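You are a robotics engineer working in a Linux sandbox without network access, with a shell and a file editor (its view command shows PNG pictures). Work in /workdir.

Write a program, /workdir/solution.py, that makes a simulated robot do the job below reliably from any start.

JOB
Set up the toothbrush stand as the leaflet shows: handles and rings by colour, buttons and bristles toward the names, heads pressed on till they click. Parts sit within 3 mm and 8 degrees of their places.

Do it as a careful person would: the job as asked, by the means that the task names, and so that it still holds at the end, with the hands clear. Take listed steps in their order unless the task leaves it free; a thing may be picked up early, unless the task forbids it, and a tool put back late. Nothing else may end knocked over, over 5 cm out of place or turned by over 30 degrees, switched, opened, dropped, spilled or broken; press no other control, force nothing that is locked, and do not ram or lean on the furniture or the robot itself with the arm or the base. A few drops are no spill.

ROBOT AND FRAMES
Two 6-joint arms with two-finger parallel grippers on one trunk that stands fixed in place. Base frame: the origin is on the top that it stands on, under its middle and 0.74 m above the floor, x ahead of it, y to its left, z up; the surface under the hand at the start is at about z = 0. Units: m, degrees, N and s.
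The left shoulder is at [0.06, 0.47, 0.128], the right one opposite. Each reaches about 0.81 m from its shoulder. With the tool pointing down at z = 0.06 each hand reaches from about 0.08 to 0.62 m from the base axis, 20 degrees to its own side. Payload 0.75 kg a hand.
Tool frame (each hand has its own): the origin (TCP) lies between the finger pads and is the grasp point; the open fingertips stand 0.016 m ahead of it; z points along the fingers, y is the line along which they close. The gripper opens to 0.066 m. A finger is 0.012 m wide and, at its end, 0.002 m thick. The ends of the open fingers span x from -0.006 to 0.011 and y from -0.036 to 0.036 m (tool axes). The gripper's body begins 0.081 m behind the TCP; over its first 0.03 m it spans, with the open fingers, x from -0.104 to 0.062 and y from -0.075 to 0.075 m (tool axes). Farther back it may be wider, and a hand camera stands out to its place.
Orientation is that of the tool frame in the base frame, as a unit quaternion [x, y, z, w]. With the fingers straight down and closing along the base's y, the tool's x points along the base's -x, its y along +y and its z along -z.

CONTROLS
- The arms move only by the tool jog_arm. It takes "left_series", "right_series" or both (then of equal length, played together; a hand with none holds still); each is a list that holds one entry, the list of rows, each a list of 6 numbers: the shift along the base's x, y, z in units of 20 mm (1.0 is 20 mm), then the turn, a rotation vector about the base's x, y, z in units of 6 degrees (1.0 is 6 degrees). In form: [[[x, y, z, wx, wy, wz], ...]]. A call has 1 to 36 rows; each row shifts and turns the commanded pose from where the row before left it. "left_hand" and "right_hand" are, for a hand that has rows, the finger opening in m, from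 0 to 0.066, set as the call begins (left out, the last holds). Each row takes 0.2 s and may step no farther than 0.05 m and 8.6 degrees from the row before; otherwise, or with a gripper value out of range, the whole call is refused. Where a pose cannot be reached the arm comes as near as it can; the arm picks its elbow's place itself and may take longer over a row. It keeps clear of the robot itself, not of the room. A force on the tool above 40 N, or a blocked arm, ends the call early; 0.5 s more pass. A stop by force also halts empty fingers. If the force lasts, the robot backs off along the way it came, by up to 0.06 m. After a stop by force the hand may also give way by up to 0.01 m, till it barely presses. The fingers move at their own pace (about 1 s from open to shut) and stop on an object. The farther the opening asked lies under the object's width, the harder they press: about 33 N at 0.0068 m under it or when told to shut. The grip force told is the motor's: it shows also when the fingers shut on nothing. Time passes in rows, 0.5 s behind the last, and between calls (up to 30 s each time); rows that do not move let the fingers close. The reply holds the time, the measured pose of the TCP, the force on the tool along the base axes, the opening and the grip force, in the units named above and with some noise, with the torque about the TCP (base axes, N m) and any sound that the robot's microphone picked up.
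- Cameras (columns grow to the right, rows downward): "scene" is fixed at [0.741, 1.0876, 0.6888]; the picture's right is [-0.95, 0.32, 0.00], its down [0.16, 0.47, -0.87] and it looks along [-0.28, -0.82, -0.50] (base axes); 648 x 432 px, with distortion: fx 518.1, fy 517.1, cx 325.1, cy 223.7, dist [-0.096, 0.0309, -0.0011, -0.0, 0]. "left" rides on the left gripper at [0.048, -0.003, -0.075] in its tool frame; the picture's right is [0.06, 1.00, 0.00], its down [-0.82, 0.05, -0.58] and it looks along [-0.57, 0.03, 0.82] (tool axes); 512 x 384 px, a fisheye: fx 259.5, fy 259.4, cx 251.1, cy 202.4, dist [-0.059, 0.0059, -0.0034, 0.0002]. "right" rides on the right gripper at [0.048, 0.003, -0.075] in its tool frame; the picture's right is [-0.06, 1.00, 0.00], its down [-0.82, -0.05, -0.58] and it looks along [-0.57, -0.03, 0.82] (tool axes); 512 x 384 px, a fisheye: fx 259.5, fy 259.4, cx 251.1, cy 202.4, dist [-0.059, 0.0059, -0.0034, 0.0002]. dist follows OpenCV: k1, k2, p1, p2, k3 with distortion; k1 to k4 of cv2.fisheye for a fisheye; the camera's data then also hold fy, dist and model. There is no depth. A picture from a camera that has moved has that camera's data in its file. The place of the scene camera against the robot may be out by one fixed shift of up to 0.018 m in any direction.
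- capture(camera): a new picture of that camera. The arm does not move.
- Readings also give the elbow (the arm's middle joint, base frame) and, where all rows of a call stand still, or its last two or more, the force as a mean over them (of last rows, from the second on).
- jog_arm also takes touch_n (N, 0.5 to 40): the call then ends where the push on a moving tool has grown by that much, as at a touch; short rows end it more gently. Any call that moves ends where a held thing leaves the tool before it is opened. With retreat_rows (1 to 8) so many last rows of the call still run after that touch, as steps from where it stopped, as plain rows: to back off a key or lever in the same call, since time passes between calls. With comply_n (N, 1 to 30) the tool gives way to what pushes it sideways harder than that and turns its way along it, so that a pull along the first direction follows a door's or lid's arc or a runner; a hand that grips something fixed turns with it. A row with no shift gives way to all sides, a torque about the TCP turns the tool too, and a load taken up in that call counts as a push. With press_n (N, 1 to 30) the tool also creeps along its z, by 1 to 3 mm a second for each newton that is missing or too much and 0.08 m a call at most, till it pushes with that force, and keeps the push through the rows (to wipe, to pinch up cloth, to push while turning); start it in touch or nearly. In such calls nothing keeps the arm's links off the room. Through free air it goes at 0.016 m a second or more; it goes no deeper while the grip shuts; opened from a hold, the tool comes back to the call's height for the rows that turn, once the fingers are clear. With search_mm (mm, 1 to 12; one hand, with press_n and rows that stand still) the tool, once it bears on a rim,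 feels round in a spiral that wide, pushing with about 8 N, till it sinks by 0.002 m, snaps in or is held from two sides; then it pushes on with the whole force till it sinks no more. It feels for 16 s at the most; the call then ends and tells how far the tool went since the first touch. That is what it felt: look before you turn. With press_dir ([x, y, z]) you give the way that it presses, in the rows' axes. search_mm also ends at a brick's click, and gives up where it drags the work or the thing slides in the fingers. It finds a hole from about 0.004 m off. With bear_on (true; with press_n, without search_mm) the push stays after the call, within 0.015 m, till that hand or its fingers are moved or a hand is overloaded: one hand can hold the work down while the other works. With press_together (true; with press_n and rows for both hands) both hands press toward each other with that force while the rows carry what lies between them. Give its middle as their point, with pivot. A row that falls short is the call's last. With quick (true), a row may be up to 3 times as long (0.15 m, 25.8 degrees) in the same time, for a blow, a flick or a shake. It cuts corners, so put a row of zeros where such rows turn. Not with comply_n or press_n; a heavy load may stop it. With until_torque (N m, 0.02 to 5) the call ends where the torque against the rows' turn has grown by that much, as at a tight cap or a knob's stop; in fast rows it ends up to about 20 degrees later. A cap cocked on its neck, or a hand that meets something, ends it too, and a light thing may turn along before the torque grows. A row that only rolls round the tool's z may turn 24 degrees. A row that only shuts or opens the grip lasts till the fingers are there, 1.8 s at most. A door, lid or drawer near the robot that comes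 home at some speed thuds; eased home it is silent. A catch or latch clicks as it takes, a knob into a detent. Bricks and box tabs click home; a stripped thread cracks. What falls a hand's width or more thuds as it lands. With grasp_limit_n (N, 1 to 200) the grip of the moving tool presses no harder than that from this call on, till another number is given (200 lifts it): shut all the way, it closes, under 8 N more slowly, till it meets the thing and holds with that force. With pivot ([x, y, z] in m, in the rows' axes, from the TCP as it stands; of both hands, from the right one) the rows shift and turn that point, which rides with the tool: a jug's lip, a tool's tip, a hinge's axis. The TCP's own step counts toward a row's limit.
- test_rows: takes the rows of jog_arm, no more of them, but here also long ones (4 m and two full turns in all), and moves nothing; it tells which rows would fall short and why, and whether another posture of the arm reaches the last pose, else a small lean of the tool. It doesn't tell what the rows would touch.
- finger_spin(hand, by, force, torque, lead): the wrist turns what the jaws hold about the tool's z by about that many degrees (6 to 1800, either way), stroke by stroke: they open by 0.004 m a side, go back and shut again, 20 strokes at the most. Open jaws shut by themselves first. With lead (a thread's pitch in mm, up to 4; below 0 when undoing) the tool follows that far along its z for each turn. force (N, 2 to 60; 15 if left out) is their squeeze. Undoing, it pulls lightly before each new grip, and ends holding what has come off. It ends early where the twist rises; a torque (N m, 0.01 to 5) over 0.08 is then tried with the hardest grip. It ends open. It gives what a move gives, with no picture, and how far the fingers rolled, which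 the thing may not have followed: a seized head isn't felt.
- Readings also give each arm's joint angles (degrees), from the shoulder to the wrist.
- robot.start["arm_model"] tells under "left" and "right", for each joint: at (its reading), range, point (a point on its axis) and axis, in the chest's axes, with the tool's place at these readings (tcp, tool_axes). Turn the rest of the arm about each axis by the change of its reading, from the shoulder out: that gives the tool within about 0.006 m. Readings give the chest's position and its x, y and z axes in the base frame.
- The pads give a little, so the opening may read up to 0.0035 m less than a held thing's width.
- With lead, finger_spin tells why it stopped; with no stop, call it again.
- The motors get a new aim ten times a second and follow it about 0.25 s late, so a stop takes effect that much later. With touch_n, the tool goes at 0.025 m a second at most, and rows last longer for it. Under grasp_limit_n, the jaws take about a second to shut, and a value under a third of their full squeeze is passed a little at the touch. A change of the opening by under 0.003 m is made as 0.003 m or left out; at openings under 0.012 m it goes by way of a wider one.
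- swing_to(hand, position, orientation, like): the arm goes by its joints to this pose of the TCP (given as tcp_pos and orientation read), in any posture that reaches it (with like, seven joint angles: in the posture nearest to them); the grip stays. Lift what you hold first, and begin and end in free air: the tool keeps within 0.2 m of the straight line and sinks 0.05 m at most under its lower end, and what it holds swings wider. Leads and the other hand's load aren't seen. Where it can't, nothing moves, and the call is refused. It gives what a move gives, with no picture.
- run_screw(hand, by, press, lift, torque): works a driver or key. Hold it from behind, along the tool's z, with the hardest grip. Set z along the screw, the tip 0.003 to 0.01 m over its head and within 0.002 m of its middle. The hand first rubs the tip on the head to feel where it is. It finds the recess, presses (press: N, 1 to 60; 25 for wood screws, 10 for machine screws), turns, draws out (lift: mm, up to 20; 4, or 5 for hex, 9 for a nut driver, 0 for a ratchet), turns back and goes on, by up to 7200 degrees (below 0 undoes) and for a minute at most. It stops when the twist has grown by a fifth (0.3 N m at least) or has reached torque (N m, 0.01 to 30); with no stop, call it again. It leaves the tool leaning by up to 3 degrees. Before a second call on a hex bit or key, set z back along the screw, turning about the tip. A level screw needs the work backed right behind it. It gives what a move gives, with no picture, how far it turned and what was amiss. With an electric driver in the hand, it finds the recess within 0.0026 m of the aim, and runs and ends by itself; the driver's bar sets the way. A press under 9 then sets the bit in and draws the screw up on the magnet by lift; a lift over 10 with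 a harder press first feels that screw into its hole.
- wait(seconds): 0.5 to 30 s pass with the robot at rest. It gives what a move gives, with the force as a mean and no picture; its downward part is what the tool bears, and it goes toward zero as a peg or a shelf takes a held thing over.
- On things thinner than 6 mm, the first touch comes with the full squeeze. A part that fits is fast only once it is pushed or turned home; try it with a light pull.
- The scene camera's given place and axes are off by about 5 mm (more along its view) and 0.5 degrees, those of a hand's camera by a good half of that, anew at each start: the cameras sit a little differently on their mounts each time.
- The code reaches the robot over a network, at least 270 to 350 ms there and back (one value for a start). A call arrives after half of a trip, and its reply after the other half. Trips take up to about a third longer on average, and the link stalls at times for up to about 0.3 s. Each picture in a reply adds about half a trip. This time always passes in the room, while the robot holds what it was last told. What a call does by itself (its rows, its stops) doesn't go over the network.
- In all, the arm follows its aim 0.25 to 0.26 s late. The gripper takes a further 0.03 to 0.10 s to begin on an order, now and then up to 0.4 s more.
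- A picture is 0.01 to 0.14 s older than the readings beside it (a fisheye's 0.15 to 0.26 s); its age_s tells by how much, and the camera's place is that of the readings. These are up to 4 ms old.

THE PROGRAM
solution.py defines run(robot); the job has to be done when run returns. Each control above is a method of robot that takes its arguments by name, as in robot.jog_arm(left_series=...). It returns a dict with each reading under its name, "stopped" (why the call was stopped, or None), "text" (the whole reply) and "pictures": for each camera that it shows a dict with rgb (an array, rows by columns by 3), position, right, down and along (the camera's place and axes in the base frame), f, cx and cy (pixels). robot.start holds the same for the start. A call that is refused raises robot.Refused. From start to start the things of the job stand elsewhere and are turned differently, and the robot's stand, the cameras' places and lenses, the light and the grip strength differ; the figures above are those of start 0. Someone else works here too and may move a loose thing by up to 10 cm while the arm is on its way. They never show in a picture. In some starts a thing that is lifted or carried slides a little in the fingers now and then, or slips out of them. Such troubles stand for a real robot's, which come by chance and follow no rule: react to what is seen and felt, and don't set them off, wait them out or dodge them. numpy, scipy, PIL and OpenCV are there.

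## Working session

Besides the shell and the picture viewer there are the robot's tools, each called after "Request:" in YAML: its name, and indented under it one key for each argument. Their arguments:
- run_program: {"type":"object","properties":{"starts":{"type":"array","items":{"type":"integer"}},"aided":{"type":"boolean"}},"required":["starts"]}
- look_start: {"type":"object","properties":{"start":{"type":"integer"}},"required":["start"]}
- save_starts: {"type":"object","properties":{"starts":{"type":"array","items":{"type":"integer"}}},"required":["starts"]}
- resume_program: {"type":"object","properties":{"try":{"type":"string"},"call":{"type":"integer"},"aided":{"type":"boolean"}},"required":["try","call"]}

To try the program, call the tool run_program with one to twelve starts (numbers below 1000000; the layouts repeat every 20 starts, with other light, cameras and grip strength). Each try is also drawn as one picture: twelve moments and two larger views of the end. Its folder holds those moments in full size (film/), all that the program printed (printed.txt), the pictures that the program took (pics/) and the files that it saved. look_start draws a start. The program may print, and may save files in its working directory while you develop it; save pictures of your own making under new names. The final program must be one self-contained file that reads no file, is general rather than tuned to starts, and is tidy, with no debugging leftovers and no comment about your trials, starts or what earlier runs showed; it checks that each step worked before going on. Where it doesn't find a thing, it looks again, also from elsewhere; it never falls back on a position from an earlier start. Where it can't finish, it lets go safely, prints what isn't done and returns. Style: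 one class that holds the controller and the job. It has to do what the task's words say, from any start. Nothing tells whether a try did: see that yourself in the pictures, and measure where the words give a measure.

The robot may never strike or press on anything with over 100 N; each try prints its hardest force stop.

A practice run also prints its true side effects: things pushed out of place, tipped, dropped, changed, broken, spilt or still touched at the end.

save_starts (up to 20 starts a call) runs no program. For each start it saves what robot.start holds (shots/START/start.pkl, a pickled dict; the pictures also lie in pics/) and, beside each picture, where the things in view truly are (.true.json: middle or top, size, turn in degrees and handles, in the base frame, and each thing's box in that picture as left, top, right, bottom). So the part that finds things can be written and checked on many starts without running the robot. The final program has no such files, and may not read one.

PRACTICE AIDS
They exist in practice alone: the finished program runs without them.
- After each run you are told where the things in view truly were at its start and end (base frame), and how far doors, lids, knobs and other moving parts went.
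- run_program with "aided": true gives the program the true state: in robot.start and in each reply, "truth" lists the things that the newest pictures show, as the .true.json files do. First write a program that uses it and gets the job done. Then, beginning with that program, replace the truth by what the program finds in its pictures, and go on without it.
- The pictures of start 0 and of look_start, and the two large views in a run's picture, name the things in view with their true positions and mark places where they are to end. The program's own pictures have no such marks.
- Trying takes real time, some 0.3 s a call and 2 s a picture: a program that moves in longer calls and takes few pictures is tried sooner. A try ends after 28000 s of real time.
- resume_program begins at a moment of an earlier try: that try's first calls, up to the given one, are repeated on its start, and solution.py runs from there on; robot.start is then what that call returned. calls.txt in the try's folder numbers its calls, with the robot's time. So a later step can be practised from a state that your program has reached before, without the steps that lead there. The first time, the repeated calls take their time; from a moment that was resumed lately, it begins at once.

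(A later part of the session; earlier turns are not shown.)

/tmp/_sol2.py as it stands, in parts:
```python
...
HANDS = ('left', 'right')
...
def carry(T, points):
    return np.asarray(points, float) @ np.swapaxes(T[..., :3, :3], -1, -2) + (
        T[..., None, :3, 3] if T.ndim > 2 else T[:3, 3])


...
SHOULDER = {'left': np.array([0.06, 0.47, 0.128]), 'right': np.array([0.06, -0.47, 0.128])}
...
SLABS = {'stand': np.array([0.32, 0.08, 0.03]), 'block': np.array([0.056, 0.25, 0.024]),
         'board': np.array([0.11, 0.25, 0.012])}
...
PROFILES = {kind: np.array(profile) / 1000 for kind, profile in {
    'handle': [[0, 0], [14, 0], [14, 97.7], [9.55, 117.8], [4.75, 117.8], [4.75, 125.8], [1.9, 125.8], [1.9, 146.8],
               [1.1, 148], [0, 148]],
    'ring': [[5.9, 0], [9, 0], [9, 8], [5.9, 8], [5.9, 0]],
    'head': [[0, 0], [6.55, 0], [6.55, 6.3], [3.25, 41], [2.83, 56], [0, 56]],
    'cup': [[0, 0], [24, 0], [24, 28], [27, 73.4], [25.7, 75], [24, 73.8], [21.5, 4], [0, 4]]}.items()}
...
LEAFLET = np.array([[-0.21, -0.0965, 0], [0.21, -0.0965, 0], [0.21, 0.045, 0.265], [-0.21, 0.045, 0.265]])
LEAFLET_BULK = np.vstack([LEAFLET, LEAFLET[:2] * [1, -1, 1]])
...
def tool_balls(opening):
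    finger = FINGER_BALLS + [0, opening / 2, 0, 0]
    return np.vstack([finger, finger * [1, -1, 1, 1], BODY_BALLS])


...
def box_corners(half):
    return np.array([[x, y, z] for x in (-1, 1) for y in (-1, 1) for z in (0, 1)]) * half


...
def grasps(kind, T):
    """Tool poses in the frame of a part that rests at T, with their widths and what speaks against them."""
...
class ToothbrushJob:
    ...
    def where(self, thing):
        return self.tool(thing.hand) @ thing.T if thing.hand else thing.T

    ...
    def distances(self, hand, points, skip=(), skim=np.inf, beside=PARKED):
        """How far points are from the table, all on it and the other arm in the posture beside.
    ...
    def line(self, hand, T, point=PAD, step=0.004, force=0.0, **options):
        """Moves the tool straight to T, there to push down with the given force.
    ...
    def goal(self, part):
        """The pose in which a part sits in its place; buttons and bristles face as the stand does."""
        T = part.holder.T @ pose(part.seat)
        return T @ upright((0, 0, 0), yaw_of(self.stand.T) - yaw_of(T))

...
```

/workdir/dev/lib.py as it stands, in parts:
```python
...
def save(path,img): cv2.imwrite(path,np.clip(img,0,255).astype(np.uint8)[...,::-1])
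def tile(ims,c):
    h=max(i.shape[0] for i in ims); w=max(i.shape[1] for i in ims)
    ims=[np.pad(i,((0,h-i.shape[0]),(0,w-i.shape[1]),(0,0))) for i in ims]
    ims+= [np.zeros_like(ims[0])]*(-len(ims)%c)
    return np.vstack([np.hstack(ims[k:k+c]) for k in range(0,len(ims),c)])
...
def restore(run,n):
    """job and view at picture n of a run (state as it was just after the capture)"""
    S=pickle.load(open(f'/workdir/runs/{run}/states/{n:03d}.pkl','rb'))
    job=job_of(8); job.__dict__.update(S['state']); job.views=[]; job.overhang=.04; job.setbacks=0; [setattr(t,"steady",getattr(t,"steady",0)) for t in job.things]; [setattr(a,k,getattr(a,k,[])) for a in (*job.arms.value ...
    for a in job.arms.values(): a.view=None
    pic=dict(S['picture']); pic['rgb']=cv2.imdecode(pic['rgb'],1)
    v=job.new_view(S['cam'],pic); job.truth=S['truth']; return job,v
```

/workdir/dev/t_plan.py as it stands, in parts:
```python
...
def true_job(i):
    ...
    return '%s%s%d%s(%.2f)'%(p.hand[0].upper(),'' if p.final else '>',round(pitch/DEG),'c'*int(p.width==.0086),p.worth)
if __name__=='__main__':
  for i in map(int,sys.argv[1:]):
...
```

View /tmp/a.png

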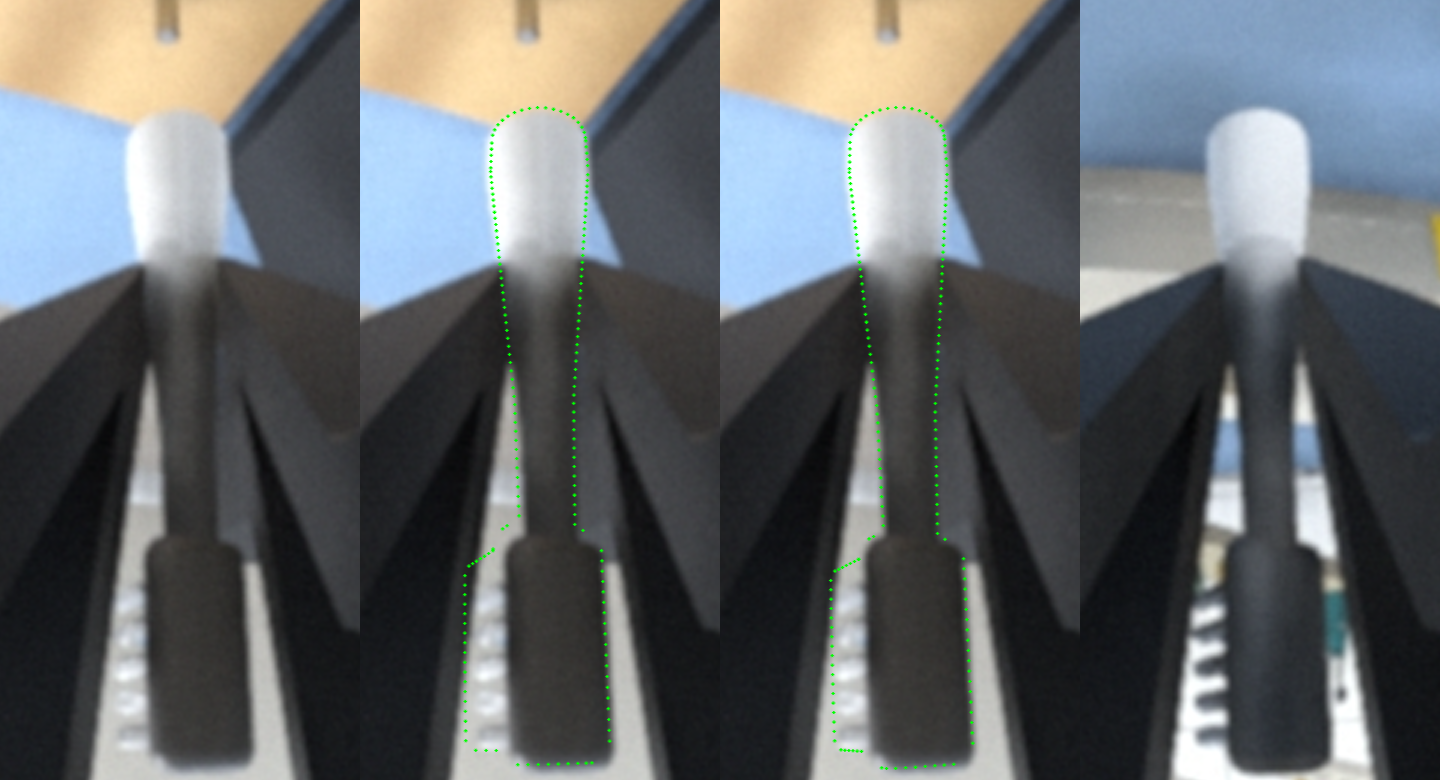

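```bash
cd /workdir && sed -n 136,413p src/30_filter.py
```

```text
    def joint_error(self, hand, q):
        error = self.arms[hand].error
        total = error[OFFSETS].copy()
        total[FLEXING] += error[FLEX] * self.flex_load(hand, q)
        return total

    @staticmethod
    def flex_load(hand, q):
        return weight_torque(hand, q)[FLEXING] - [8.0, 4.3, 0.0]

    def true_joints(self, hand, q=None):
        q = self.arms[hand].q if q is None else q
        return q + self.joint_error(hand, q)

    def tool(self, hand, q=None):
        """Where the tool truly is, now or at the joint readings q."""
        return nudged(forward(hand, self.true_joints(hand, q)), self.arms[hand].error[WANDER])

    def tool_slope(self, hand, q=None):
        """How the tool's true pose changes with the filter's state."""
        arm = self.arms[hand]
        q = arm.q if q is None else q
        J = jacobian(hand, self.true_joints(hand, q))
        slope = np.zeros((6, len(self.covariance)))
        slope[:, arm.slot] = np.hstack([J, J[:, FLEXING] * self.flex_load(hand, q), np.zeros((6, 6)), np.eye(6)])
        return slope

    def mount(self, hand):
        """The camera's pose in the tool's frame."""
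        return nudged(self.arms[hand].mount, self.arms[hand].error[MOUNT])

    def where(self, thing):
        return self.tool(thing.hand) @ thing.T if thing.hand else thing.T

    def thing_slope(self, thing):
        slope = np.zeros((6, len(self.covariance)))
        if thing.hand:
            tool = self.tool(thing.hand)
            slope = lever(tool[:3, :3] @ thing.T[:3, 3]) @ self.tool_slope(thing.hand)
        if thing.slot:
            slope[:, thing.slot] = np.kron(np.eye(2), tool[:3, :3]) if thing.hand else np.eye(6)
        return slope

    def aim_view(self, view):
        """Sets the view's pose from the filter and returns how it changes with the state."""
        if view.name == 'scene':
            view.T = nudged(view.given, self.scene.error)
            slope = np.zeros((6, len(self.covariance)))
            slope[:, self.scene.slot] = np.eye(6)
            return slope
        arm, q = self.arms[view.name], view.stances[view.name][0]
        tool = self.tool(view.name, q)
        view.T = tool @ self.mount(view.name)
        slope = lever(view.T[:3, 3] - tool[:3, 3]) @ self.tool_slope(view.name, q)
        slope[:, arm.slot][:, MOUNT] = np.kron(np.eye(2), tool[:3, :3])
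        return slope

    def seeming_slope(self, view, thing):
        """How the pose in which a view shows a thing changes with the state."""
        camera = self.aim_view(view)
        return self.thing_slope(thing) - lever(self.where(thing)[:3, 3] - view.T[:3, 3]) @ camera

    # ------------------------------------------------------------ readings and pictures

    def read_pose(self, hand):
        return pose(self.reading[hand + '_tcp_pos'], Rotation.from_quat(self.reading[hand + '_orientation']).as_matrix())

    def read_joints(self, hand):
        q = np.array(self.reading[hand + '_joint angles'])[[0, 1, 3, 4, 5, 6]] * JOINT_SIGNS[hand] * DEG
        weight = np.array([1e4] * 3 + [1e3] * 3)
        A = np.vstack([jacobian(hand, q) * weight[:, None], 2e3 * np.eye(6)])
        miss = np.r_[gap(forward(hand, q), self.read_pose(hand)) * weight, np.zeros(6)]
        return q + np.linalg.lstsq(A, miss, rcond=None)[0]

    def take_reading(self, reply):
        self.reading = reply
        clicked = any(sound in str(reply.get('heard')) for sound in ('snap', 'click'))
        for hand, arm in self.arms.items():
            arm.q, arm.opening = self.read_joints(hand), reply[hand + '_gripper_width']
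            if clicked and arm.load and self.engaged(arm.load, 0.015):
                arm.load.clicked = True

    @staticmethod
    def given_pose(picture):
        axes = np.array([picture['right'], picture['down'], picture['along']], float).T
        return pose(picture['position'], Rotation.from_matrix(axes).as_matrix())

    def capture(self, camera):
        view = self.new_view(camera, self.robot.capture(camera=camera)['pictures'][camera])
        self.views = self.views[-13:] + [view]
        return view

    def new_view(self, camera, picture):
        view = Record(name=camera, image=np.asarray(picture['rgb'], np.float32), given=self.given_pose(picture),
                      focal=np.array([picture['f'], picture.get('fy', picture['f'])]),
                      centre=np.array([picture['cx'], picture['cy']]), fisheye=picture.get('model') == 'fisheye',
                      dist=np.array(picture.get('dist', np.zeros(5)), float), veto=False)
        if camera in self.arms:
            arm = self.arms[camera]
            arm.q = joints_near(camera, view.given @ inverse(arm.mount), arm.q, 0.01)
            kept = 0 if arm.pictured is None else np.exp(-np.linalg.norm(arm.q - arm.pictured) / 0.4 - 0.02)
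            wander = np.arange(len(self.covariance))[arm.slot][WANDER]
            arm.error[WANDER] *= kept
            self.covariance[wander, :] *= kept
            self.covariance[:, wander] *= kept
            self.covariance[wander, wander] += (1 - kept ** 2) * WANDER_SPREAD ** 2
            arm.pictured = arm.q
            arm.view = view
        view.stances = {hand: (arm.q, arm.opening) for hand, arm in self.arms.items()}
        self.aim_view(view)
        height, width = view.image.shape[:2]
        view.grid = rays(view, np.stack(np.meshgrid(np.arange(1.5, width, 4), np.arange(1.5, height, 4)), -1)) @ view.T[:3, :3]
        self.mask_robot(view)
        self.sort_colours(view)
        return view

    def hand_mask(self, view, opening):
        """Pixels of a hand's camera that show its fingers or nothing."""
        rim = (cv2.blur(view.image.max(2), (5, 5)) < 12).astype(np.uint8)
        labels = cv2.connectedComponents(rim)[1]
        mask = rim * np.isin(labels, labels[[0, 0, -1, -1], [0, -1, 0, -1]])
        tool = view.T @ inverse(self.mount(view.name))
        for hull in FINGER_HULLS:
            for side in (-1, 1):
                self.draw_hull(mask, view, carry(tool, (hull + [0, opening / 2, 0]) * [1, side, 1]))
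        return mask

    def mask_robot(self, view):
        """Finds the pixels that show the robot or nothing, and how far off it is there."""
        depth = np.full(view.image.shape[:2], FAR, np.float32)
        balls = np.vstack([POST_BALLS] + [part for hand, (q, opening) in view.stances.items()
                                          for part in self.robot_balls(hand, q, opening)[2 * (hand == view.name):]])
        near = np.linalg.norm(balls[:, :3] - view.T[:3, 3], axis=1) - balls[:, 3]
        self.draw_balls(depth, view, balls[np.argsort(-near)], -np.sort(-near))
        if view.name in self.arms:
            depth[self.hand_mask(view, view.stances[view.name][1]) > 0] = 0
        depth[:2] = depth[-2:] = depth[:, :2] = depth[:, -2:] = 0
        view.depth = cv2.erode(depth, np.ones((5, 5), np.uint8))
        view.blocked = (view.depth < FAR).astype(np.uint8)

    @staticmethod
    def draw_hull(mask, view, corners):
        t = np.linspace(0, 1, 4)[:, None, None, None]
        uv = project(view, (corners[:, None] * t + corners * (1 - t)).reshape(-1, 3))
        cv2.fillConvexPoly(mask, cv2.convexHull(np.round(uv * 8).astype(np.int32)), 1, shift=3)

    @staticmethod
    def solid_depth(view, corners):
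        """How far off a large convex solid is at each pixel, by way of a coarse grid of rays."""
        planes = ConvexHull(carry(inverse(view.T), corners)).equations
        slope = view.grid @ planes[:, :3].T
        meets = -planes[:, 3] / np.where(slope == 0, 1e-9, slope)
        enters = np.where(slope < 0, meets, 0).max(-1).clip(0)
        depth = np.where(enters < np.where(slope > 0, meets, FAR).min(-1), enters, FAR)
        return cv2.resize(depth, view.image.shape[1::-1], interpolation=cv2.INTER_NEAREST)

    @staticmethod
    def draw_balls(mask, view, balls, values=1.0):
        local = carry(inverse(view.T), balls[:, :3])
        distance = np.linalg.norm(local, axis=1)
        ahead = local[:, 2] > (0.15 if view.fisheye else 0.6) * distance
        rows = np.c_[pixels(view, local), np.minimum(balls[:, 3] / distance * view.focal[0], 400), values + 0 * distance]
        for u, v, radius, value in rows[ahead]:
            cv2.circle(mask, (int(u * 8), int(v * 8)), int(radius * 8.6), value, -1, shift=3)

    def robot_balls(self, hand, q, opening):
        """The gripper, the forearm, the upper arm and the base of an arm, at the joint readings q."""
        balls = tool_balls(opening)
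        upper, fore = (np.c_[links, np.full(len(links), LINK_RADIUS)] for links in arm_balls(hand, self.true_joints(hand, q)))
        return np.c_[carry(self.tool(hand, q), balls[:, :3]), balls[:, 3]], fore, upper, BASE_BALLS + np.r_[SHOULDER[hand], 0]

    def balls_of(self, thing):
        balls = PART_BALLS.get(thing.kind, PEG_BALLS)
        return np.c_[carry(self.where(thing), balls[:, :3]), balls[:, 3]]

    def hidden_mask(self, view, thing, skip=()):
        """Pixels where something may stand in front of this thing."""
        reach = self.depth_of(view, thing)
        mask = (view.depth < reach).astype(np.uint8)
        for other in self.things:
            if other is thing or other.lost or other in skip:
                continue
            if other.kind in PART_BALLS and (thing.kind in SLABS or self.in_front(view, other, thing)):
                self.draw_balls(mask, view, self.balls_of(other))
            elif other.kind == 'leaflet' and (reach < FAR or self.in_front(view, other, thing)):
                mask |= self.solid_depth(view, carry(other.T, LEAFLET_BULK)) < reach
        return mask

    # ------------------------------------------------------------ fitting outlines

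    def fit(self, view, thing, T, prior, start=None):
        """Fits a thing's outline to the edges in a view, from near pose T whose covariance is prior."""
        blocked = self.hidden_mask(view, thing) if thing.slot else np.zeros_like(view.blocked)
        firm = np.zeros((7, 7))
        firm[:6, :6], firm[6, 6] = np.linalg.inv(prior + 1e-10 * np.eye(6)), 0.2 ** -2
        x = np.r_[np.zeros(6) if start is None else start, 0]
        for reach in (7, 5, 4, 3, 2, 2):
            now = nudged(T, x[:6])
            eye = carry(inverse(now), view.T[:3, 3])
            if thing.slot:
                step = 2.5 * np.linalg.norm(eye) / view.focal[0]
                points, along, outward, kinds = outline(thing.kind, eye, step)
            else:
                points, along, outward, kinds = finger_outline(self.arms[thing.hand].opening)
            points, along, outward = carry(now, points), along @ now[:3, :3].T, outward @ now[:3, :3].T
            uv = project(view, points)
            slope = (project(view, points[:, None] + 1e-5 * np.eye(3)) - uv[:, None]) / 1e-5
            normals = unit(np.einsum('ni,nij->nj', along, slope)[:, ::-1] * [1, -1])
            pull = np.einsum('nij,nj->ni', slope, normals)
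            sign = np.where((pull * outward).sum(1) < 0, -1, 1)[:, None]
            shown = (sample(1 - blocked.astype(np.float32), uv) > 0.9) & self.exposed(thing, points, view.T[:3, 3])
            if shown.sum() < 12:
                return None
            uv, normals, pull, kinds = uv[shown], (normals * sign)[shown], (pull * sign)[shown], kinds[shown]
            J = np.c_[pull, np.cross(points[shown] - now[:3, 3], pull), kinds > 0]
            miss, strength = find_edges(view.image, uv, normals, reach, (kinds == 3) * 1.0 - (kinds == 2))
            miss = miss - x[6] * J[:, 6]
            trust = np.clip(strength / 8 - 0.25, 0, 1) / 0.4 ** 2
            step = np.zeros(7)
            for _ in range(4):
                weight = trust / (1 + ((miss - J @ step) / (0.25 * reach)) ** 2) ** 2
                step = np.linalg.solve(J.T @ (J * weight[:, None]) + firm, J.T @ (weight * miss) - firm @ x)
            x = x + step
        miss = miss - J @ step
        info = J.T @ (J * weight[:, None])
        pulled = J.T @ (weight * (miss + J @ x))
        grow = info[:6, 6] / (info[6, 6] + firm[6, 6])
        good = (np.abs(miss) < 0.8) & (strength > 3)
        return Record(nudge=x[:6], info=info[:6, :6] - np.outer(grow, info[6, :6]), pull=pulled[:6] - grow * pulled[6],
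                      support=good.mean(), count=good.sum(), uv=uv + normals * miss[:, None], good=good)

    def exposed(self, thing, points, eye):
        """Which of these points of a thing are not sunk in a slab or hidden behind its edge."""
        free = np.ones(len(points), bool)
        for slab in self.things if thing.kind in PROFILES else ():
            if slab.kind in SLABS and not slab.lost:
                top = SLABS[slab.kind][2]
                low = points[:, 2] < top - 0.0015
                through = points + (eye - points) * ((top - points[:, 2]) / np.maximum(eye[2] - points[:, 2], 1e-3))[:, None]
                for place in (points, through):
                    free &= ~(low & (np.abs(carry(inverse(slab.T), place)[:, :2]) < SLABS[slab.kind][:2] / 2).all(1))
        return free

    def absorb(self, view, thing, fit, limit=None):
        """Feeds a fit to the filter, unless it is more at odds with it than limit."""
        slope = self.seeming_slope(view, thing)
        size = 0.02 * np.linalg.norm(fit.nudge[:3]) + 0.003 * np.linalg.norm(fit.nudge[3:])
        distance = np.linalg.norm(self.where(thing)[:3, 3] - view.T[:3, 3])
        floor = np.square([0.0001 + 0.0004 * distance + size] * 3 + [0.06 * DEG + 5 * size] * 3)
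        axis = np.r_[0, 0, 0, self.where(thing)[:3, 2]] * (thing.kind == 'head')
        soften = np.linalg.inv(np.eye(6) + fit.info @ (np.diag(floor) + (15 * DEG) ** 2 * np.outer(axis, axis)))
        scale = np.array([1e-3] * 3 + [1e-2] * 3)
        values, vectors = np.linalg.eigh(soften @ fit.info * np.outer(scale, scale))
        root, vectors = np.sqrt(values[values > 1e-4]), vectors[:, values > 1e-4]
        H, miss = (vectors * root).T / scale @ slope, vectors.T @ (soften @ fit.pull * scale) / root
        fit.odds = miss @ np.linalg.solve(H @ self.covariance @ H.T + np.eye(len(miss)), miss)
        if limit and fit.odds > limit:
            return False
        # A hand sees what it holds alike every time, so that further pictures add nothing.
        if not (thing.slot and thing.hand == view.name and thing.steady > 1 and fit.odds < 10):
            self.correct(H, miss)
        thing.steady += 1
        self.aim_view(view)
        return True

    def fit_fingers(self, view):
        """Finds how the camera sits on its hand from the edges of the fingers."""
        fingers = Record(kind='fingers', hand=view.name, T=np.eye(4), slot=None, steady=0)
        slope = self.seeming_slope(view, fingers)
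        prior, tool = slope @ self.covariance @ slope.T, self.tool(view.name)
        unsure = np.trace(prior[:3, :3]) > 0.002 ** 2
        starts = [np.r_[tool[:3, :3] @ [x, y, z], 0, 0, 0] for x in (-0.004, 0, 0.004) for y in (-0.004, 0, 0.004)
                  for z in (-0.005, 0, 0.005)] if unsure else [None]
        fits = [fit for fit in (self.fit(view, fingers, tool, prior, start) for start in starts) if fit]
        best = max(fits, key=lambda fit: fit.count, default=None)
        found = bool(best) and best.support > 0.7 and self.absorb(view, fingers, best, 60)
        self.mask_robot(view)
        return found
```

```bash
cd /workdir && cat > /tmp/t1.py <<'E'
exec(open('/workdir/dev/lib.py').read())
job,v=restore('020_start68',173); h=job.heads[1]; hand='right'
G,w,ag=grasps('head',h.T); tools=h.T@G
for k in (0,1,14,15):
    b=tool_balls(.03); P=carry(tools[k],b[:,:3]); skim=np.where(b[:,3]<.007,b[:,3]-.002,np.inf)
    d=job.distances(hand,P,[h],skim)-b[:,3]; print(k,d.min().round(4),b[d.argmin()],P[d.argmin()], job.ceiling)
print([(t.name,t.lost) for t in job.things if t.lost])
E
OMP_NUM_THREADS=1 python /tmp/t1.py
```

```text
0 -0.0073 [ 0.046  0.    -0.088  0.02 ] [ 0.2972 -0.4485  0.0883] 0
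1 -0.0276 [ 0.046  0.    -0.088  0.02 ] [ 0.2994 -0.4305  0.0681] 0
14 -0.0053 [-0.082  0.    -0.106  0.029] [ 0.3049 -0.3852  0.0606] 0
15 -0.006 [-0.082  0.    -0.106  0.029] [ 0.3027 -0.4028  0.0929] 0
[]
```

```bash
cd /workdir && cat > /tmp/t2.py <<'E'
exec(open('/workdir/dev/t_plan.py').read().split("if __name__")[0])
ims=[]
for i in (9,13,17,18,5,8):
    job=true_job(i); im=np.full((520,620,3),255,np.uint8)
    def px(p): return (int(310-p[1]*500),int(420-p[0]*500))
    cv2.rectangle(im,px((-.1,-.59)),px((.72,.59)),(0,0,0))
    for h in HANDS:
        cv2.circle(im,px(SHOULDER[h]),50,(0,0,0)); 
        for r in (.6,.7): cv2.circle(im,px(SHOULDER[h]),int(r*500),(200,200,200))
    for t in job.things:
        if t.lost: continue
        if t.kind in SLABS: cv2.polylines(im,[np.array([px(p) for p in carry(t.T,box_corners(SLABS[t.kind]/2)[[0,2,6,4]])])],True,(150,90,0))
        elif t.kind=='leaflet': cv2.polylines(im,[np.array([px(p) for p in carry(t.T,LEAFLET_BULK[[0,1,5,4]])])],True,(255,0,0)); cv2.line(im,*[px(p) for p in carry(t.T,LEAFLET[2:])],(255,0,0),2)
        else:
            c={'teal':(0,160,160),'blue':(0,0,255),'pink':(255,0,200),'yellow':(200,180,0)}.get(t.hue,(0,0,0))
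            cv2.circle(im,px(t.T[:3,3]),int(PROFILES[t.kind][:,0].max()*500)+1,c,-1)
            if t.kind=='head': cv2.line(im,px(t.T[:3,3]),px(carry(t.T,[0,-.03,0])),c)
            if t.kind=='handle': g=job.goal(t); cv2.circle(im,px(g[:3,3]),7,c); cv2.line(im,px(g[:3,3]),px(carry(g,[0,-.04,0])),c)
    cv2.putText(im,str(i),(5,30),0,1,(0,0,0),2); ims.append(im)
save('/tmp/a.png',tile(ims,3))
E
OMP_NUM_THREADS=1 python /tmp/t2.py
```

```text
(no output)
```

View /tmp/a.png

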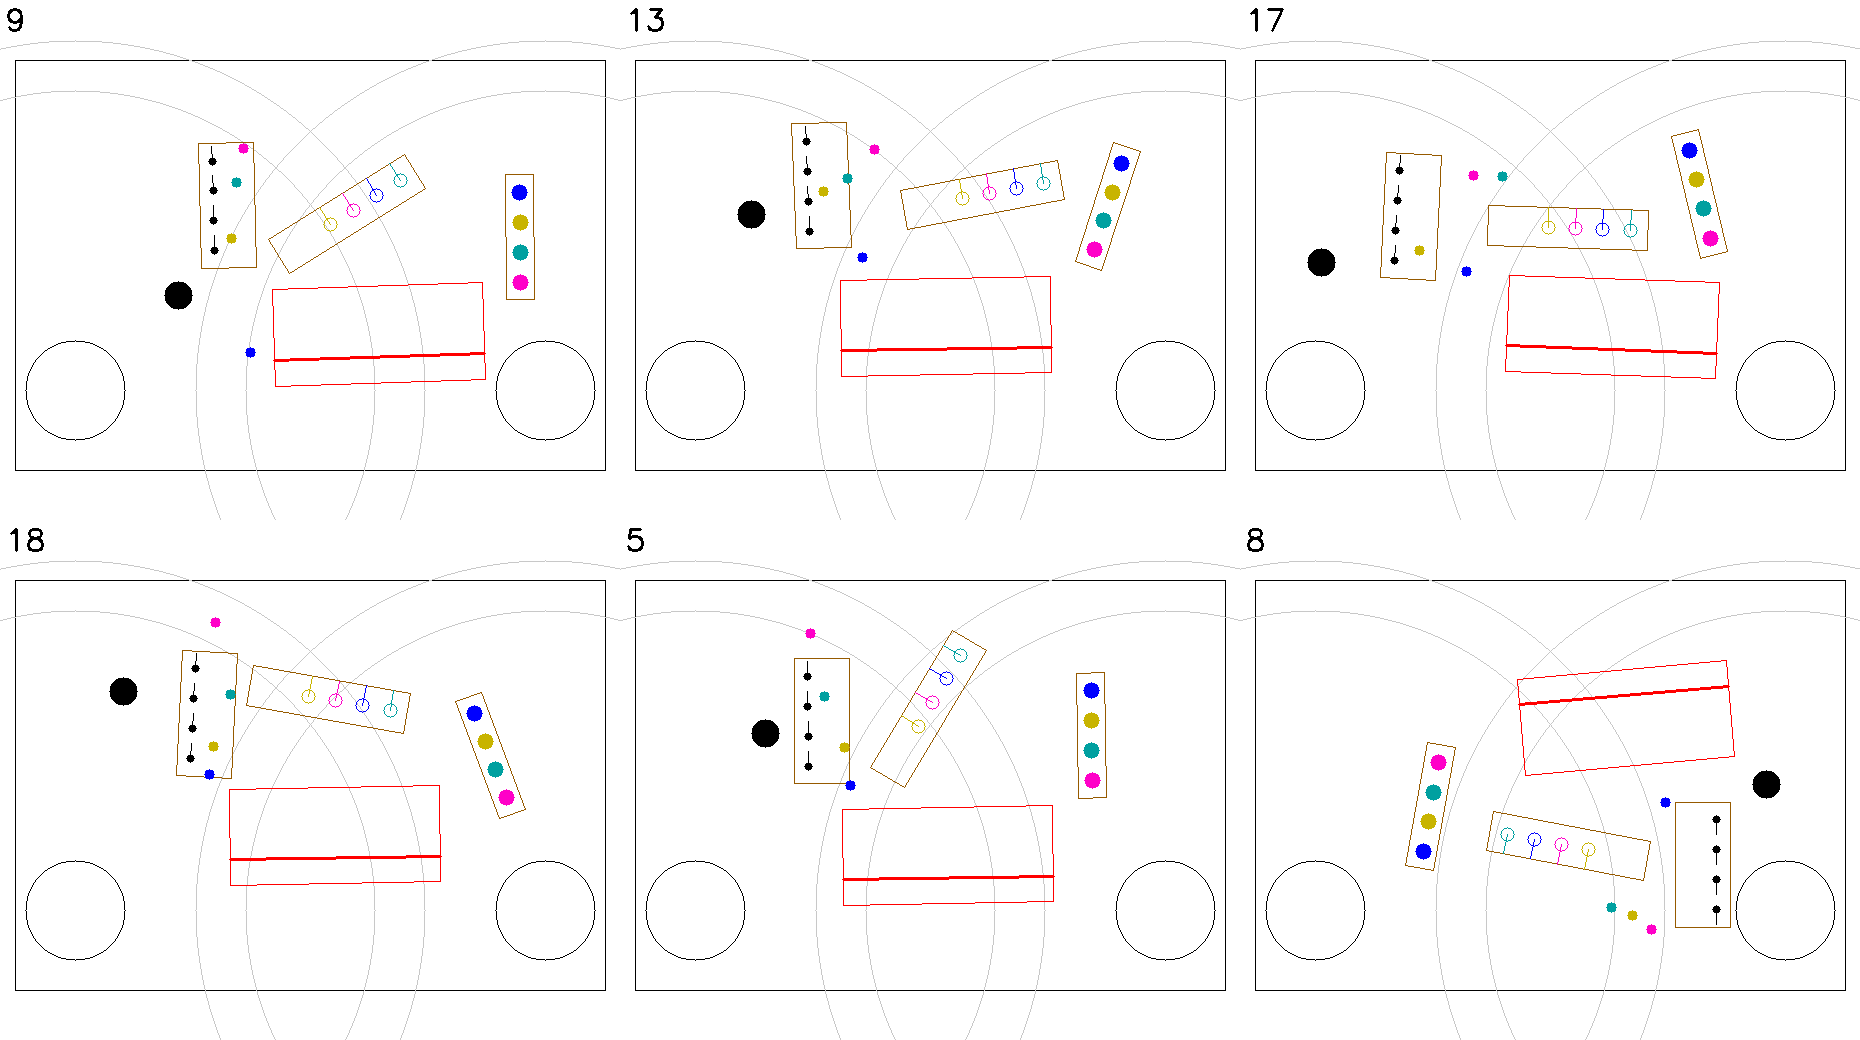

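```bash
cd /workdir && cat src/40_finding.py
```

```text
    # ------------------------------------------------------------ finding things by their colour

    def sort_colours(self, view):
        """Finds how much each pixel looks like each colour, with the table as the standard."""
        camera = self.arms.get(view.name, self.scene)
        log = np.log(view.image + 6)
        hue, view.light = log[..., [0, 2]] - log[..., 1:2], log.mean(2)
        uv = project(view, self.table_points(0.012) * [1, 1, 0])
        uv = uv[sample(self.open_mask(view, Record(kind='table', hue='white', lost=True)), uv) > 0.9]
        hues, lights = sample(hue, uv), sample(view.light, uv)
        blue = usual = np.median(camera.blues, 0) if len(camera.blues) > 2 else TABLE_BLUE
        for reach in (0.07, 0.06) if len(camera.blues) > 2 else (0.13, 0.1, 0.07):
            shown = (np.linalg.norm(hues - blue, axis=1) < reach) & (lights > 3.7)
            if shown.sum() > 60:
                blue, camera.light = np.median(hues[shown], 0), np.median(lights[shown])
        if blue is not usual:
            camera.blues.append(blue)
        view.hue = (hue - (blue + np.median(camera.blues or [blue], 0)) / 2).astype(np.float32)
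        cells = np.clip(view.hue * 100 + 200, 0, 399)
        view.like = {name: cv2.remap(chart, cells, None, cv2.INTER_LINEAR) for name, chart in HUE_CHARTS.items()}
        view.like['white'] *= np.clip((view.light - camera.light + 0.8) / 0.3, 0, 1)

    def open_mask(self, view, thing):
        """One for the pixels that may show this thing; a half where it has a confusing ground, zero where it cannot show."""
        reach = self.depth_of(view, thing)
        mask, ground = (view.depth < reach).astype(np.uint8), view.blocked.copy()
        for other in self.things:
            if other is thing or other.lost:
                continue
            if other.kind in PART_BALLS:
                balls = self.balls_of(other) + [0, 0, 0, 0.003 * (other.hue == thing.hue)]
                if thing.kind not in PART_BALLS or self.in_front(view, other, thing):
                    self.draw_balls(mask, view, balls)
                elif other.hue == thing.hue:
                    self.draw_balls(ground, view, balls)
            elif other.kind == 'leaflet' or other.hue == thing.hue:
                corners = LEAFLET_BULK * [1.04, 1.08, 1.04] if other.kind == 'leaflet' else box_corners(
                    SLABS[other.kind] * [0.5, 0.5, 1] + 0.003)
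                depth = self.solid_depth(view, carry(other.T, corners))
                mask |= depth < reach
                ground |= depth < FAR
            elif other.kind == 'stand' and thing.kind == 'ring' and carry(inverse(other.T), view.T[:3, 3])[1] < -0.04:
                mask |= self.solid_depth(view, carry(other.T, box_corners([0.16, 0.003, 0.031]) - [0, 0.04, 0])) < reach
        return (1 - mask) * (1 - 0.5 * ground.astype(np.float32))

    def depth_of(self, view, thing):
        """How far from the camera something may be and still hide some of a thing."""
        if thing.lost or thing.kind not in PART_BALLS:
            return FAR
        return np.linalg.norm(self.balls_of(thing)[:, :3] - view.T[:3, 3], axis=1).max()

    def in_front(self, view, one, other):
        """Whether one thing may hide some of the other."""
        places = np.array([self.where(thing)[:3, 3] for thing in (one, other)]) - view.T[:3, 3]
        if np.linalg.norm((places[0] - places[1])[:2]) < 0.015:
            return other.lost or places[0, 2] > places[1, 2]
        return other.lost or np.linalg.norm(places[0, :2]) < np.linalg.norm(places[1, :2]) - 0.015 or bool(one.hand)

    def match(self, view, mask, thing, T, widen=1.0):
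        """For poses T: the share of the outline that the view shows, and the share where it looks like the thing."""
        inner, outer = probes(thing.kind, T, view, widen)
        within, without = project(view, inner), project(view, outer)
        exposed = self.exposed(thing, inner.reshape(-1, 3), view.T[:3, 3]).reshape(inner.shape[:-1])
        beside = sample(mask, without)
        shown = np.minimum(2 * sample(mask, within), 1) * exposed * (0.3 + 0.7 * beside)
        beside = np.maximum(2 * beside - 1, 0)
        if thing.hue == 'white':
            beside = beside * np.clip(1.3 - np.abs(sample(view.light, within) - sample(view.light, without)) / 0.2, 0, 1)
        alike = sample(view.like[thing.hue], within)
        if thing.kind == 'ring':
            # So small a thing blurs into its ground: its colour need show only in part of it.
            contrast = np.linalg.norm(sample(view.hue, within) - sample(view.hue, without), axis=-1)
            alike = np.maximum(alike, np.minimum(contrast / 0.3, 1) * np.minimum(3 * alike.mean(1, keepdims=True), 1))
        return shown.mean(1), (shown * alike * (1 - beside * sample(view.like[thing.hue], without))).mean(1)

    def ground(self, points):
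        """The height of what lies under these points."""
        height = np.zeros(points.shape[:-1])
        for slab in self.things:
            if slab.kind in SLABS and not slab.lost:
                local, size = carry(inverse(slab.T), points)[..., :2], SLABS[slab.kind]
                height[(np.abs(local) < size[:2] / 2).all(-1)] = size[2]
                for seat in SEATS[slab.kind]:
                    height[np.linalg.norm(local - seat[:2], axis=-1) < 0.008] = seat[2]
        return height

    def resting(self, kind, places):
        """The poses in which a thing rests, for rows of (x and y of its middle, yaw, tilt, roll)."""
        R = about(2, places[:, 2]) @ about(1, places[:, 3])
        T = pose(np.c_[places[:, :2], np.zeros(len(places))] - LENGTH.get(kind, 0) / 2 * R[..., 2], R)
        if kind in PROFILES:
            radius, z = PROFILES[kind][PROFILES[kind][:, 0] > 0.003].T
            centres = carry(T, z[:, None] * UP)
            low = centres + radius[:, None] * R[:, None, :, 0] * (places[:, 3, None, None] > 0)
            T[:, 2, 3] += (self.ground(low) - low[..., 2]).max(1)
        return T @ upright((0, 0, 0), places[:, 4] * (kind == 'head'))

    def seeds(self, thing, views, masks, n):
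        """Places where a thing might be, going by the pixels of its colour."""
        random, kind, T = self.random, thing.kind, thing.T
        tilt = np.round(tilt_of(T) / (np.pi / 2)) % 2 * np.pi / 2
        found = [np.r_[carry(T, LENGTH.get(kind, 0) / 2 * UP)[:2], np.arctan2(T[1, 2], T[0, 2]) if tilt else yaw_of(T), tilt, 0]]
        for view, mask in zip(views, masks):
            v, u = np.nonzero(view.like[thing.hue] * mask > 0.5)
            if not len(u):
                continue
            chosen = random.integers(len(u), size=4 * n)
            tilt = random.choice([0, 90 * DEG, 50 * DEG], 4 * n, p=[0.5, 0.4, 0.1]) * (kind in PROFILES)
            places = np.c_[np.zeros((4 * n, 2)), random.uniform(-np.pi, np.pi, 4 * n), tilt, np.zeros(4 * n)]
            if kind in SLABS:
                spots = random.uniform([-0.5, -0.5, 1], [0.5, 0.5, 1], (4 * n, 3)) * SLABS[kind]
            elif kind == 'leaflet':
                spots = LEAFLET[0] + random.uniform(0, 1, (4 * n, 2)) @ (LEAFLET[[1, 3]] - LEAFLET[0])
            else:
                spots = random.uniform(0.1, 0.8, (4 * n, 1)) * LENGTH[kind] * UP
            spots = carry(self.resting(kind, places), spots[:, None])[:, 0]
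            level = spots[:, 2] + (kind in PROFILES) * random.uniform(0, 0.012, 4 * n)
            places[:, :2] = (on_level(view, np.c_[u[chosen], v[chosen]], level) - spots)[:, :2]
            found.append(places[self.on_table(places)][:n])
        for slab in self.things if kind in PROFILES else ():
            if slab.kind in SEATS:
                seats = carry(slab.T, np.vstack([SEATS[slab.kind], SEATS[slab.kind] * [-1, 1, 1]]))
                found.append(np.c_[seats[:, :2], np.zeros((len(seats), 3))])
        return np.vstack(found)

    def on_table(self, points, margin=0.0):
        return ((points[..., :2] > self.table[0] + margin) & (points[..., :2] < self.table[1] - margin)).all(-1)

    def search(self, thing, views):
        """The resting pose in which a thing best matches these views, and how well."""
        kind, random = thing.kind, self.random
        masks = [self.open_mask(view, thing) for view in views]
        small = kind in PROFILES
        places = self.seeds(thing, views, masks, (2000 if small else 6000) // len(views))
        step = np.array([0.008, 0.008, 0.4, 0.3] if small else [0.03, 0.03, 0.15, 0])
        for widen, kept in ((2.5, 80), (2, 60), (2, 40), (1.5, 25), (1, 15), (1, 8), (1, 4), (1, 1)):
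            T = self.resting(kind, places)
            shown, alike = 0.3, 0.0
            for view, mask in zip(views, masks):
                weight = np.minimum(view.focal[0] / 500 / np.linalg.norm(T[:, :3, 3] - view.T[:3, 3], axis=1), 2) ** 2
                seen, matched = self.match(view, mask, thing, T, widen)
                shown, alike = shown + weight * seen, alike + weight * matched
            unusual = 0.04 * (places[:, 3] > 0) + 0.04 * ~np.isin(places[:, 3], (0, 90 * DEG))
            score = alike / shown * self.on_table(places) - unusual
            order = np.argsort(-score)[:kept]
            best = T[order[0]], score[order[0]]
            changed = np.repeat(places[order], 500 // kept, 0)
            changed[:, :3] += step[:3] * random.normal(size=(len(changed), 3)) * random.lognormal(-0.5, 1, (len(changed), 1))
            changed[:, 2] += np.pi * (random.random(len(changed)) < 0.15)
            changed[:, 4] += random.choice([0, 0.3, 3], len(changed)) * random.normal(size=len(changed))
            leaning = (changed[:, 3] > 0) & (random.random(len(changed)) < 0.4)
            changed[leaning, 3] = np.clip(changed[leaning, 3] + step[3] * random.normal(size=leaning.sum()), 0, 90 * DEG)
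            places, step = np.vstack([places[order], changed]), step * 0.72
        return best

    def find_table(self, views):
        """Sets the bounds of the table to the rectangle in which the views show its blue."""
        grid = np.stack(np.meshgrid(np.arange(-0.6, 1.0, 0.01), np.arange(-1, 1, 0.01), [0], indexing='ij'), -1)[:, :, 0]
        blue = np.zeros(grid.shape[:2])
        for view in views:
            blue += sample((view.like['table'] - 0.3) * (1 - view.blocked), project(view, grid))
        spans = [slice(None), slice(50, 150)]
        for axis in (0, 1, 0, 1):
            sums = np.r_[0, np.cumsum(blue[:, spans[1]].sum(1) if axis == 0 else blue[spans[0]].sum(0))]
            end = np.argmax(sums - np.minimum.accumulate(sums))
            spans[axis] = slice(end - np.argmin(sums[end::-1]), max(end, 1))
        corners = grid[spans[0], spans[1]][[0, -1], [0, -1], :2]
        self.table = np.array([np.minimum(corners[0], BASES[0]), np.maximum(corners[1], BASES[1])])

    def find(self, thing, views):
        """Searches the views for a thing and notes where it is; False if they do not show it."""
        thing.lost = True
        T, score = self.search(thing, views)
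        if score < FOUND[thing.kind]:
            return False
        tilt = tilt_of(T)
        level = [0.0004, 0.5 * DEG] if tilt < DEG else [0.001, 4 * DEG] if tilt > 89 * DEG else [0.003, 12 * DEG]
        if thing.kind not in PROFILES:
            level = [0.0002, 0.05 * DEG]
        if thing.kind in ('block', 'board') and T[:3, 0] @ thing.T[:3, 0] < 0:
            T = T @ upright((0, 0, 0), np.pi)
        under = [slab for slab in (self.stand, self.board, self.block) if thing.kind in PROFILES and not slab.lost
                 and box_distance(T[:3, 3], slab.T, SLABS[slab.kind] * [0.5, 0.5, 1]) < 0.001]
        self.relocate(thing, T, [0.008, 0.008, level[0], level[1], level[1], 4 * DEG], under[0] if under else None)
        thing.fits = thing.facing = 0
        return True

    def observe(self, view, thing, support=0.6):
        """Measures a thing in a view and tells how that went."""
        slope = self.seeming_slope(view, thing)
        prior, T = slope @ self.covariance @ slope.T, self.where(thing)
        mask = self.open_mask(view, thing)
        root = np.linalg.cholesky(prior + np.diag([0.0005] * 3 + [0.003] * 3) ** 2)
        x = np.zeros((1, 6))
        for step, n, kept, widen in ((1.3, 300, 15, 2), (0.5, 150, 8, 1.5), (0.25, 100, 4, 1), (0.12, 60, 1, 1)):
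            x = np.vstack([x, np.repeat(x, n // len(x), 0) + step * self.random.normal(size=(n // len(x) * len(x), 6))])
            shown, alike = self.match(view, mask, thing, nudged_many(T, x @ root.T), widen)
            if kept == 15 and shown.mean() < 0.2:
                x, shown, alike = 0 * x, 0 * shown, 0 * alike
                break
            order = np.argsort(0.004 * np.square(x).sum(1) - alike / (shown + 0.1))[:kept]
            x, shown, alike = x[order], shown[order], alike[order]
        verdict = THERE if alike[0] > 0.3 * shown[0] else GONE if shown[0] > 0.5 else HIDDEN
        thing.report = (shown[0], alike[0] / max(shown[0], .01))  # DEV
        if thing.kind == 'leaflet' or (verdict != THERE and not thing.hand):
            return verdict
        fit = self.fit(view, thing, T, prior, root @ x[0] * (np.trace(prior[:3, :3]) > 0.0015 ** 2))
        good = fit and fit.support > support + 0.1 * (verdict != THERE) and fit.count > (50 if thing.kind in SLABS else 14)
        good = good and self.absorb(view, thing, fit, 40)
        thing.report += (fit.support, fit.count, getattr(fit, 'odds', -1)) if fit else ()  # DEV
        if thing.hand and not good:
            return GONE if fit and fit.support < 0.5 and len(fit.good) > 30 else THERE if fit else HIDDEN
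        return FITTED if good else verdict

    def see_ring(self, view, ring):
        """Tells whether a ring is on its handle: it then covers the white collar with its colour."""
        T = self.where(ring.holder)
        eye = carry(inverse(T), view.T[:3, 3]) - SHOULDER_Z * UP
        angles = np.arctan2(eye[1], eye[0]) + np.arange(-40, 41, 10) * DEG
        uv = project(view, carry(T, np.c_[0.00475 * np.cos(angles), 0.00475 * np.sin(angles), SHOULDER_Z + 0.003 + 0 * angles]))
        blocked = self.hidden_mask(view, ring, skip=self.riders(ring.holder))
        if ring.holder.verdict != FITTED or unit(eye)[2] > 0.94 or sample(1 - blocked.astype(np.float32), uv).min() < 0.9:
            return HIDDEN
        share = sample(view.like[ring.hue], uv).mean()
        ring.report = (share, unit(eye)[2])  # DEV
        return FITTED if share > 0.6 else GONE if share < 0.35 else HIDDEN

    def find_stand(self, views):
        """Takes the stand from the view that shows it best; the views that agree set their cameras by it."""
        stand = self.stand
        found = sorted((self.search(stand, [view]) + (view,) for view in views), key=lambda one: -one[1])
        if found[0][1] < FOUND['stand']:
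            return []
        self.reset(stand, found[0][0], [0.05, 0.05, 0.0002, 0.05 * DEG, 0.05 * DEG, 6 * DEG])
        fit = self.fit(found[0][2], stand, stand.T, np.diag([0.005] * 3 + [2 * DEG] * 3) ** 2)
        if not fit or fit.support < 0.6:
            stand.lost = True
            return []
        self.absorb(found[0][2], stand, fit)
        return [found[0][2]] + [view for _, _, view in found[1:] if self.observe(view, stand) == FITTED]

    def find_all(self, wanted, views):
        """Searches the views for these things; twice over, as each thing found explains some of what they show."""
        for view in views:
            self.aim_view(view)
            self.mask_robot(view)
        for thing in wanted * (len(wanted) > 1):
            self.find(thing, views)
        for thing in wanted:
            if self.find(thing, views):
                measured = 0
                for view in sorted(views, key=lambda view: np.linalg.norm(view.T[:3, 3] - thing.T[:3, 3]) / view.focal[0]):
                    measured += measured < 3 and self.observe(view, thing) == FITTED

    # ------------------------------------------------------------ which way buttons and bristles face

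    def spin(self, thing, angle, spread):
        """Turns what is known of a thing about its own axis, and doubts the result by spread."""
        thing.T = thing.T @ upright((0, 0, 0), angle)
        self.covariance[thing.slot, thing.slot][3:, 3:] += spread ** 2 * np.outer(thing.T[:3, 2], thing.T[:3, 2])

    def see_button(self, view, handle):
        """Looks for the button on the side of a handle that faces the camera."""
        T = self.where(handle)
        eye = carry(inverse(T), view.T[:3, 3]) - BUTTON_Z * UP
        fit = abs(unit(eye)[2]) < 0.88 and self.fit(view, handle, T, np.diag([0.0015] * 3 + [DEG] * 3) ** 2)
        if not fit or fit.support < 0.6:
            return False
        T = nudged(T, fit.nudge)
        aside = np.arange(-76, 77, 2) * DEG
        angles, z = np.arctan2(eye[0], -eye[1]) + aside, np.arange(-0.014, 0.0141, 0.0005)
        radial = np.c_[np.sin(angles), -np.cos(angles), 0 * angles]
        uv = project(view, carry(T, 0.0149 * radial + (BUTTON_Z + z)[:, None, None] * UP))
        hue, free = sample(view.hue, uv), sample(1 - self.hidden_mask(view, handle).astype(np.float32), uv)
        body = np.median(hue[:, 20:-20].reshape(-1, 2), 0)
        to_white = np.mean(HUES['white'], 0) - body
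        if to_white @ to_white < 0.3 ** 2:
            return False
        pale = np.clip((hue - body) @ to_white / (to_white @ to_white), 0, 1)
        best = (0.35, None)
        for middle in aside[np.abs(aside) < 47 * DEG]:
            for height in (-0.002, 0, 0.002):
                away = np.hypot(0.0149 * (aside - middle), z[:, None] - height)
                spot, round_it = away < 0.0045, (away > 0.008) & (away < 0.011) & (np.abs(aside) < 50 * DEG)
                contrast = pale[spot].mean() - 1.5 * pale[round_it].mean()
                if contrast > best[0] and free[away < 0.008].min() > 0.9:
                    best = (contrast, np.maximum(pale - 0.5 * pale[spot].max(), 0) * (away < 0.008))
        if best[1] is None:
            return False
        middle = (best[1] @ aside).sum() / best[1].sum()
        spread = (0.8 + 2.5 * (middle / (45 * DEG)) ** 2) * DEG + 25 * np.linalg.norm(eye) / view.focal[0]
        return self.take_facing(view, handle, wrap(np.arctan2(eye[0], -eye[1]) + middle), spread)

    def take_facing(self, view, thing, miss, spread):
        """Feeds the filter how far a view shows a thing turned about its axis; views that agree add to its facing."""
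        slope = self.where(thing)[:3, 2] @ self.seeming_slope(view, thing)[3:]
        if thing.facing and miss ** 2 < 9 * (slope @ self.covariance @ slope + spread ** 2):
            thing.facing = min(thing.facing + 1, 3)
        elif thing.facing > 1:
            thing.facing -= 1
            return False
        else:
            self.spin(thing, miss, 20 * DEG)
            miss, thing.facing = 0.0, 1
        self.correct(slope[None] / spread, np.array([miss / spread]))
        return True

    def face_head(self, views, head):
        """Finds roughly which way the bristles face, from the head's silhouettes."""
        angles = np.arange(0, 360, 10) * DEG
        T = np.repeat(self.where(head) @ upright((0, 0, 0), angles), 25, 0)
        T = shifted(T, np.tile([[x, y, 0] for x, y in 0.0008 * (np.array(list(np.ndindex(5, 5))) - 2)], (36, 1)))
        score = np.zeros(36)
        for view in views:
            shown, alike = self.match(view, self.open_mask(view, head), head, T)
            score += (alike / (shown + 0.2)).reshape(36, 25).max(1)
        score = ndimage.uniform_filter1d(score, 3, mode='wrap')
        best = score.argmax()
        margin = score[best] - score[np.abs(wrap(angles - angles[best])) > 45 * DEG].max()
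        if margin > 0.04:
            self.spin(head, angles[best], 12 * DEG)
        return margin

    def see_bristles(self, view, head):
        """Measures which way the bristles face, from the stripes that the top tufts make."""
        T, middle = self.where(head), np.array([0, -0.0072, 0.0775])
        eye = carry(inverse(T), view.T[:3, 3]) - middle
        if unit(eye)[2] < 0.65 or np.linalg.norm(eye) > 0.22:
            return False
        angles = np.arange(-30, 31) * DEG
        patch = np.stack(np.meshgrid(np.arange(-0.0055, 0.0056, 0.00025), np.arange(-0.003, 0.0031, 0.0005), 0), -1)
        points = middle + np.einsum('aij,yxj->ayxi', about(2, angles), patch[:, :, 0])
        uv = project(view, carry(T, points))
        free = sample(1 - self.hidden_mask(view, head).astype(np.float32), uv[30]).min(0) > 0.9
        if free.sum() < 24:
            return False
        slopes = np.diff(sample(view.light, uv), axis=2)[..., free[1:] & free[:-1]]
        stripes = np.square(slopes.mean(1)).sum(1)
        best = stripes.argmax()
        head.report = (stripes[best] / np.square(slopes[best]).mean(0).sum(), np.sqrt(stripes[best]))  # DEV
        if not 3 < best < len(angles) - 4 or stripes[best] < 0.6 * np.square(slopes[best]).mean(0).sum():
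            return False
        weights = np.maximum(stripes - 0.8 * stripes[best], 0)
        return self.take_facing(view, head, weights @ angles / weights.sum(), 2 * DEG)
```

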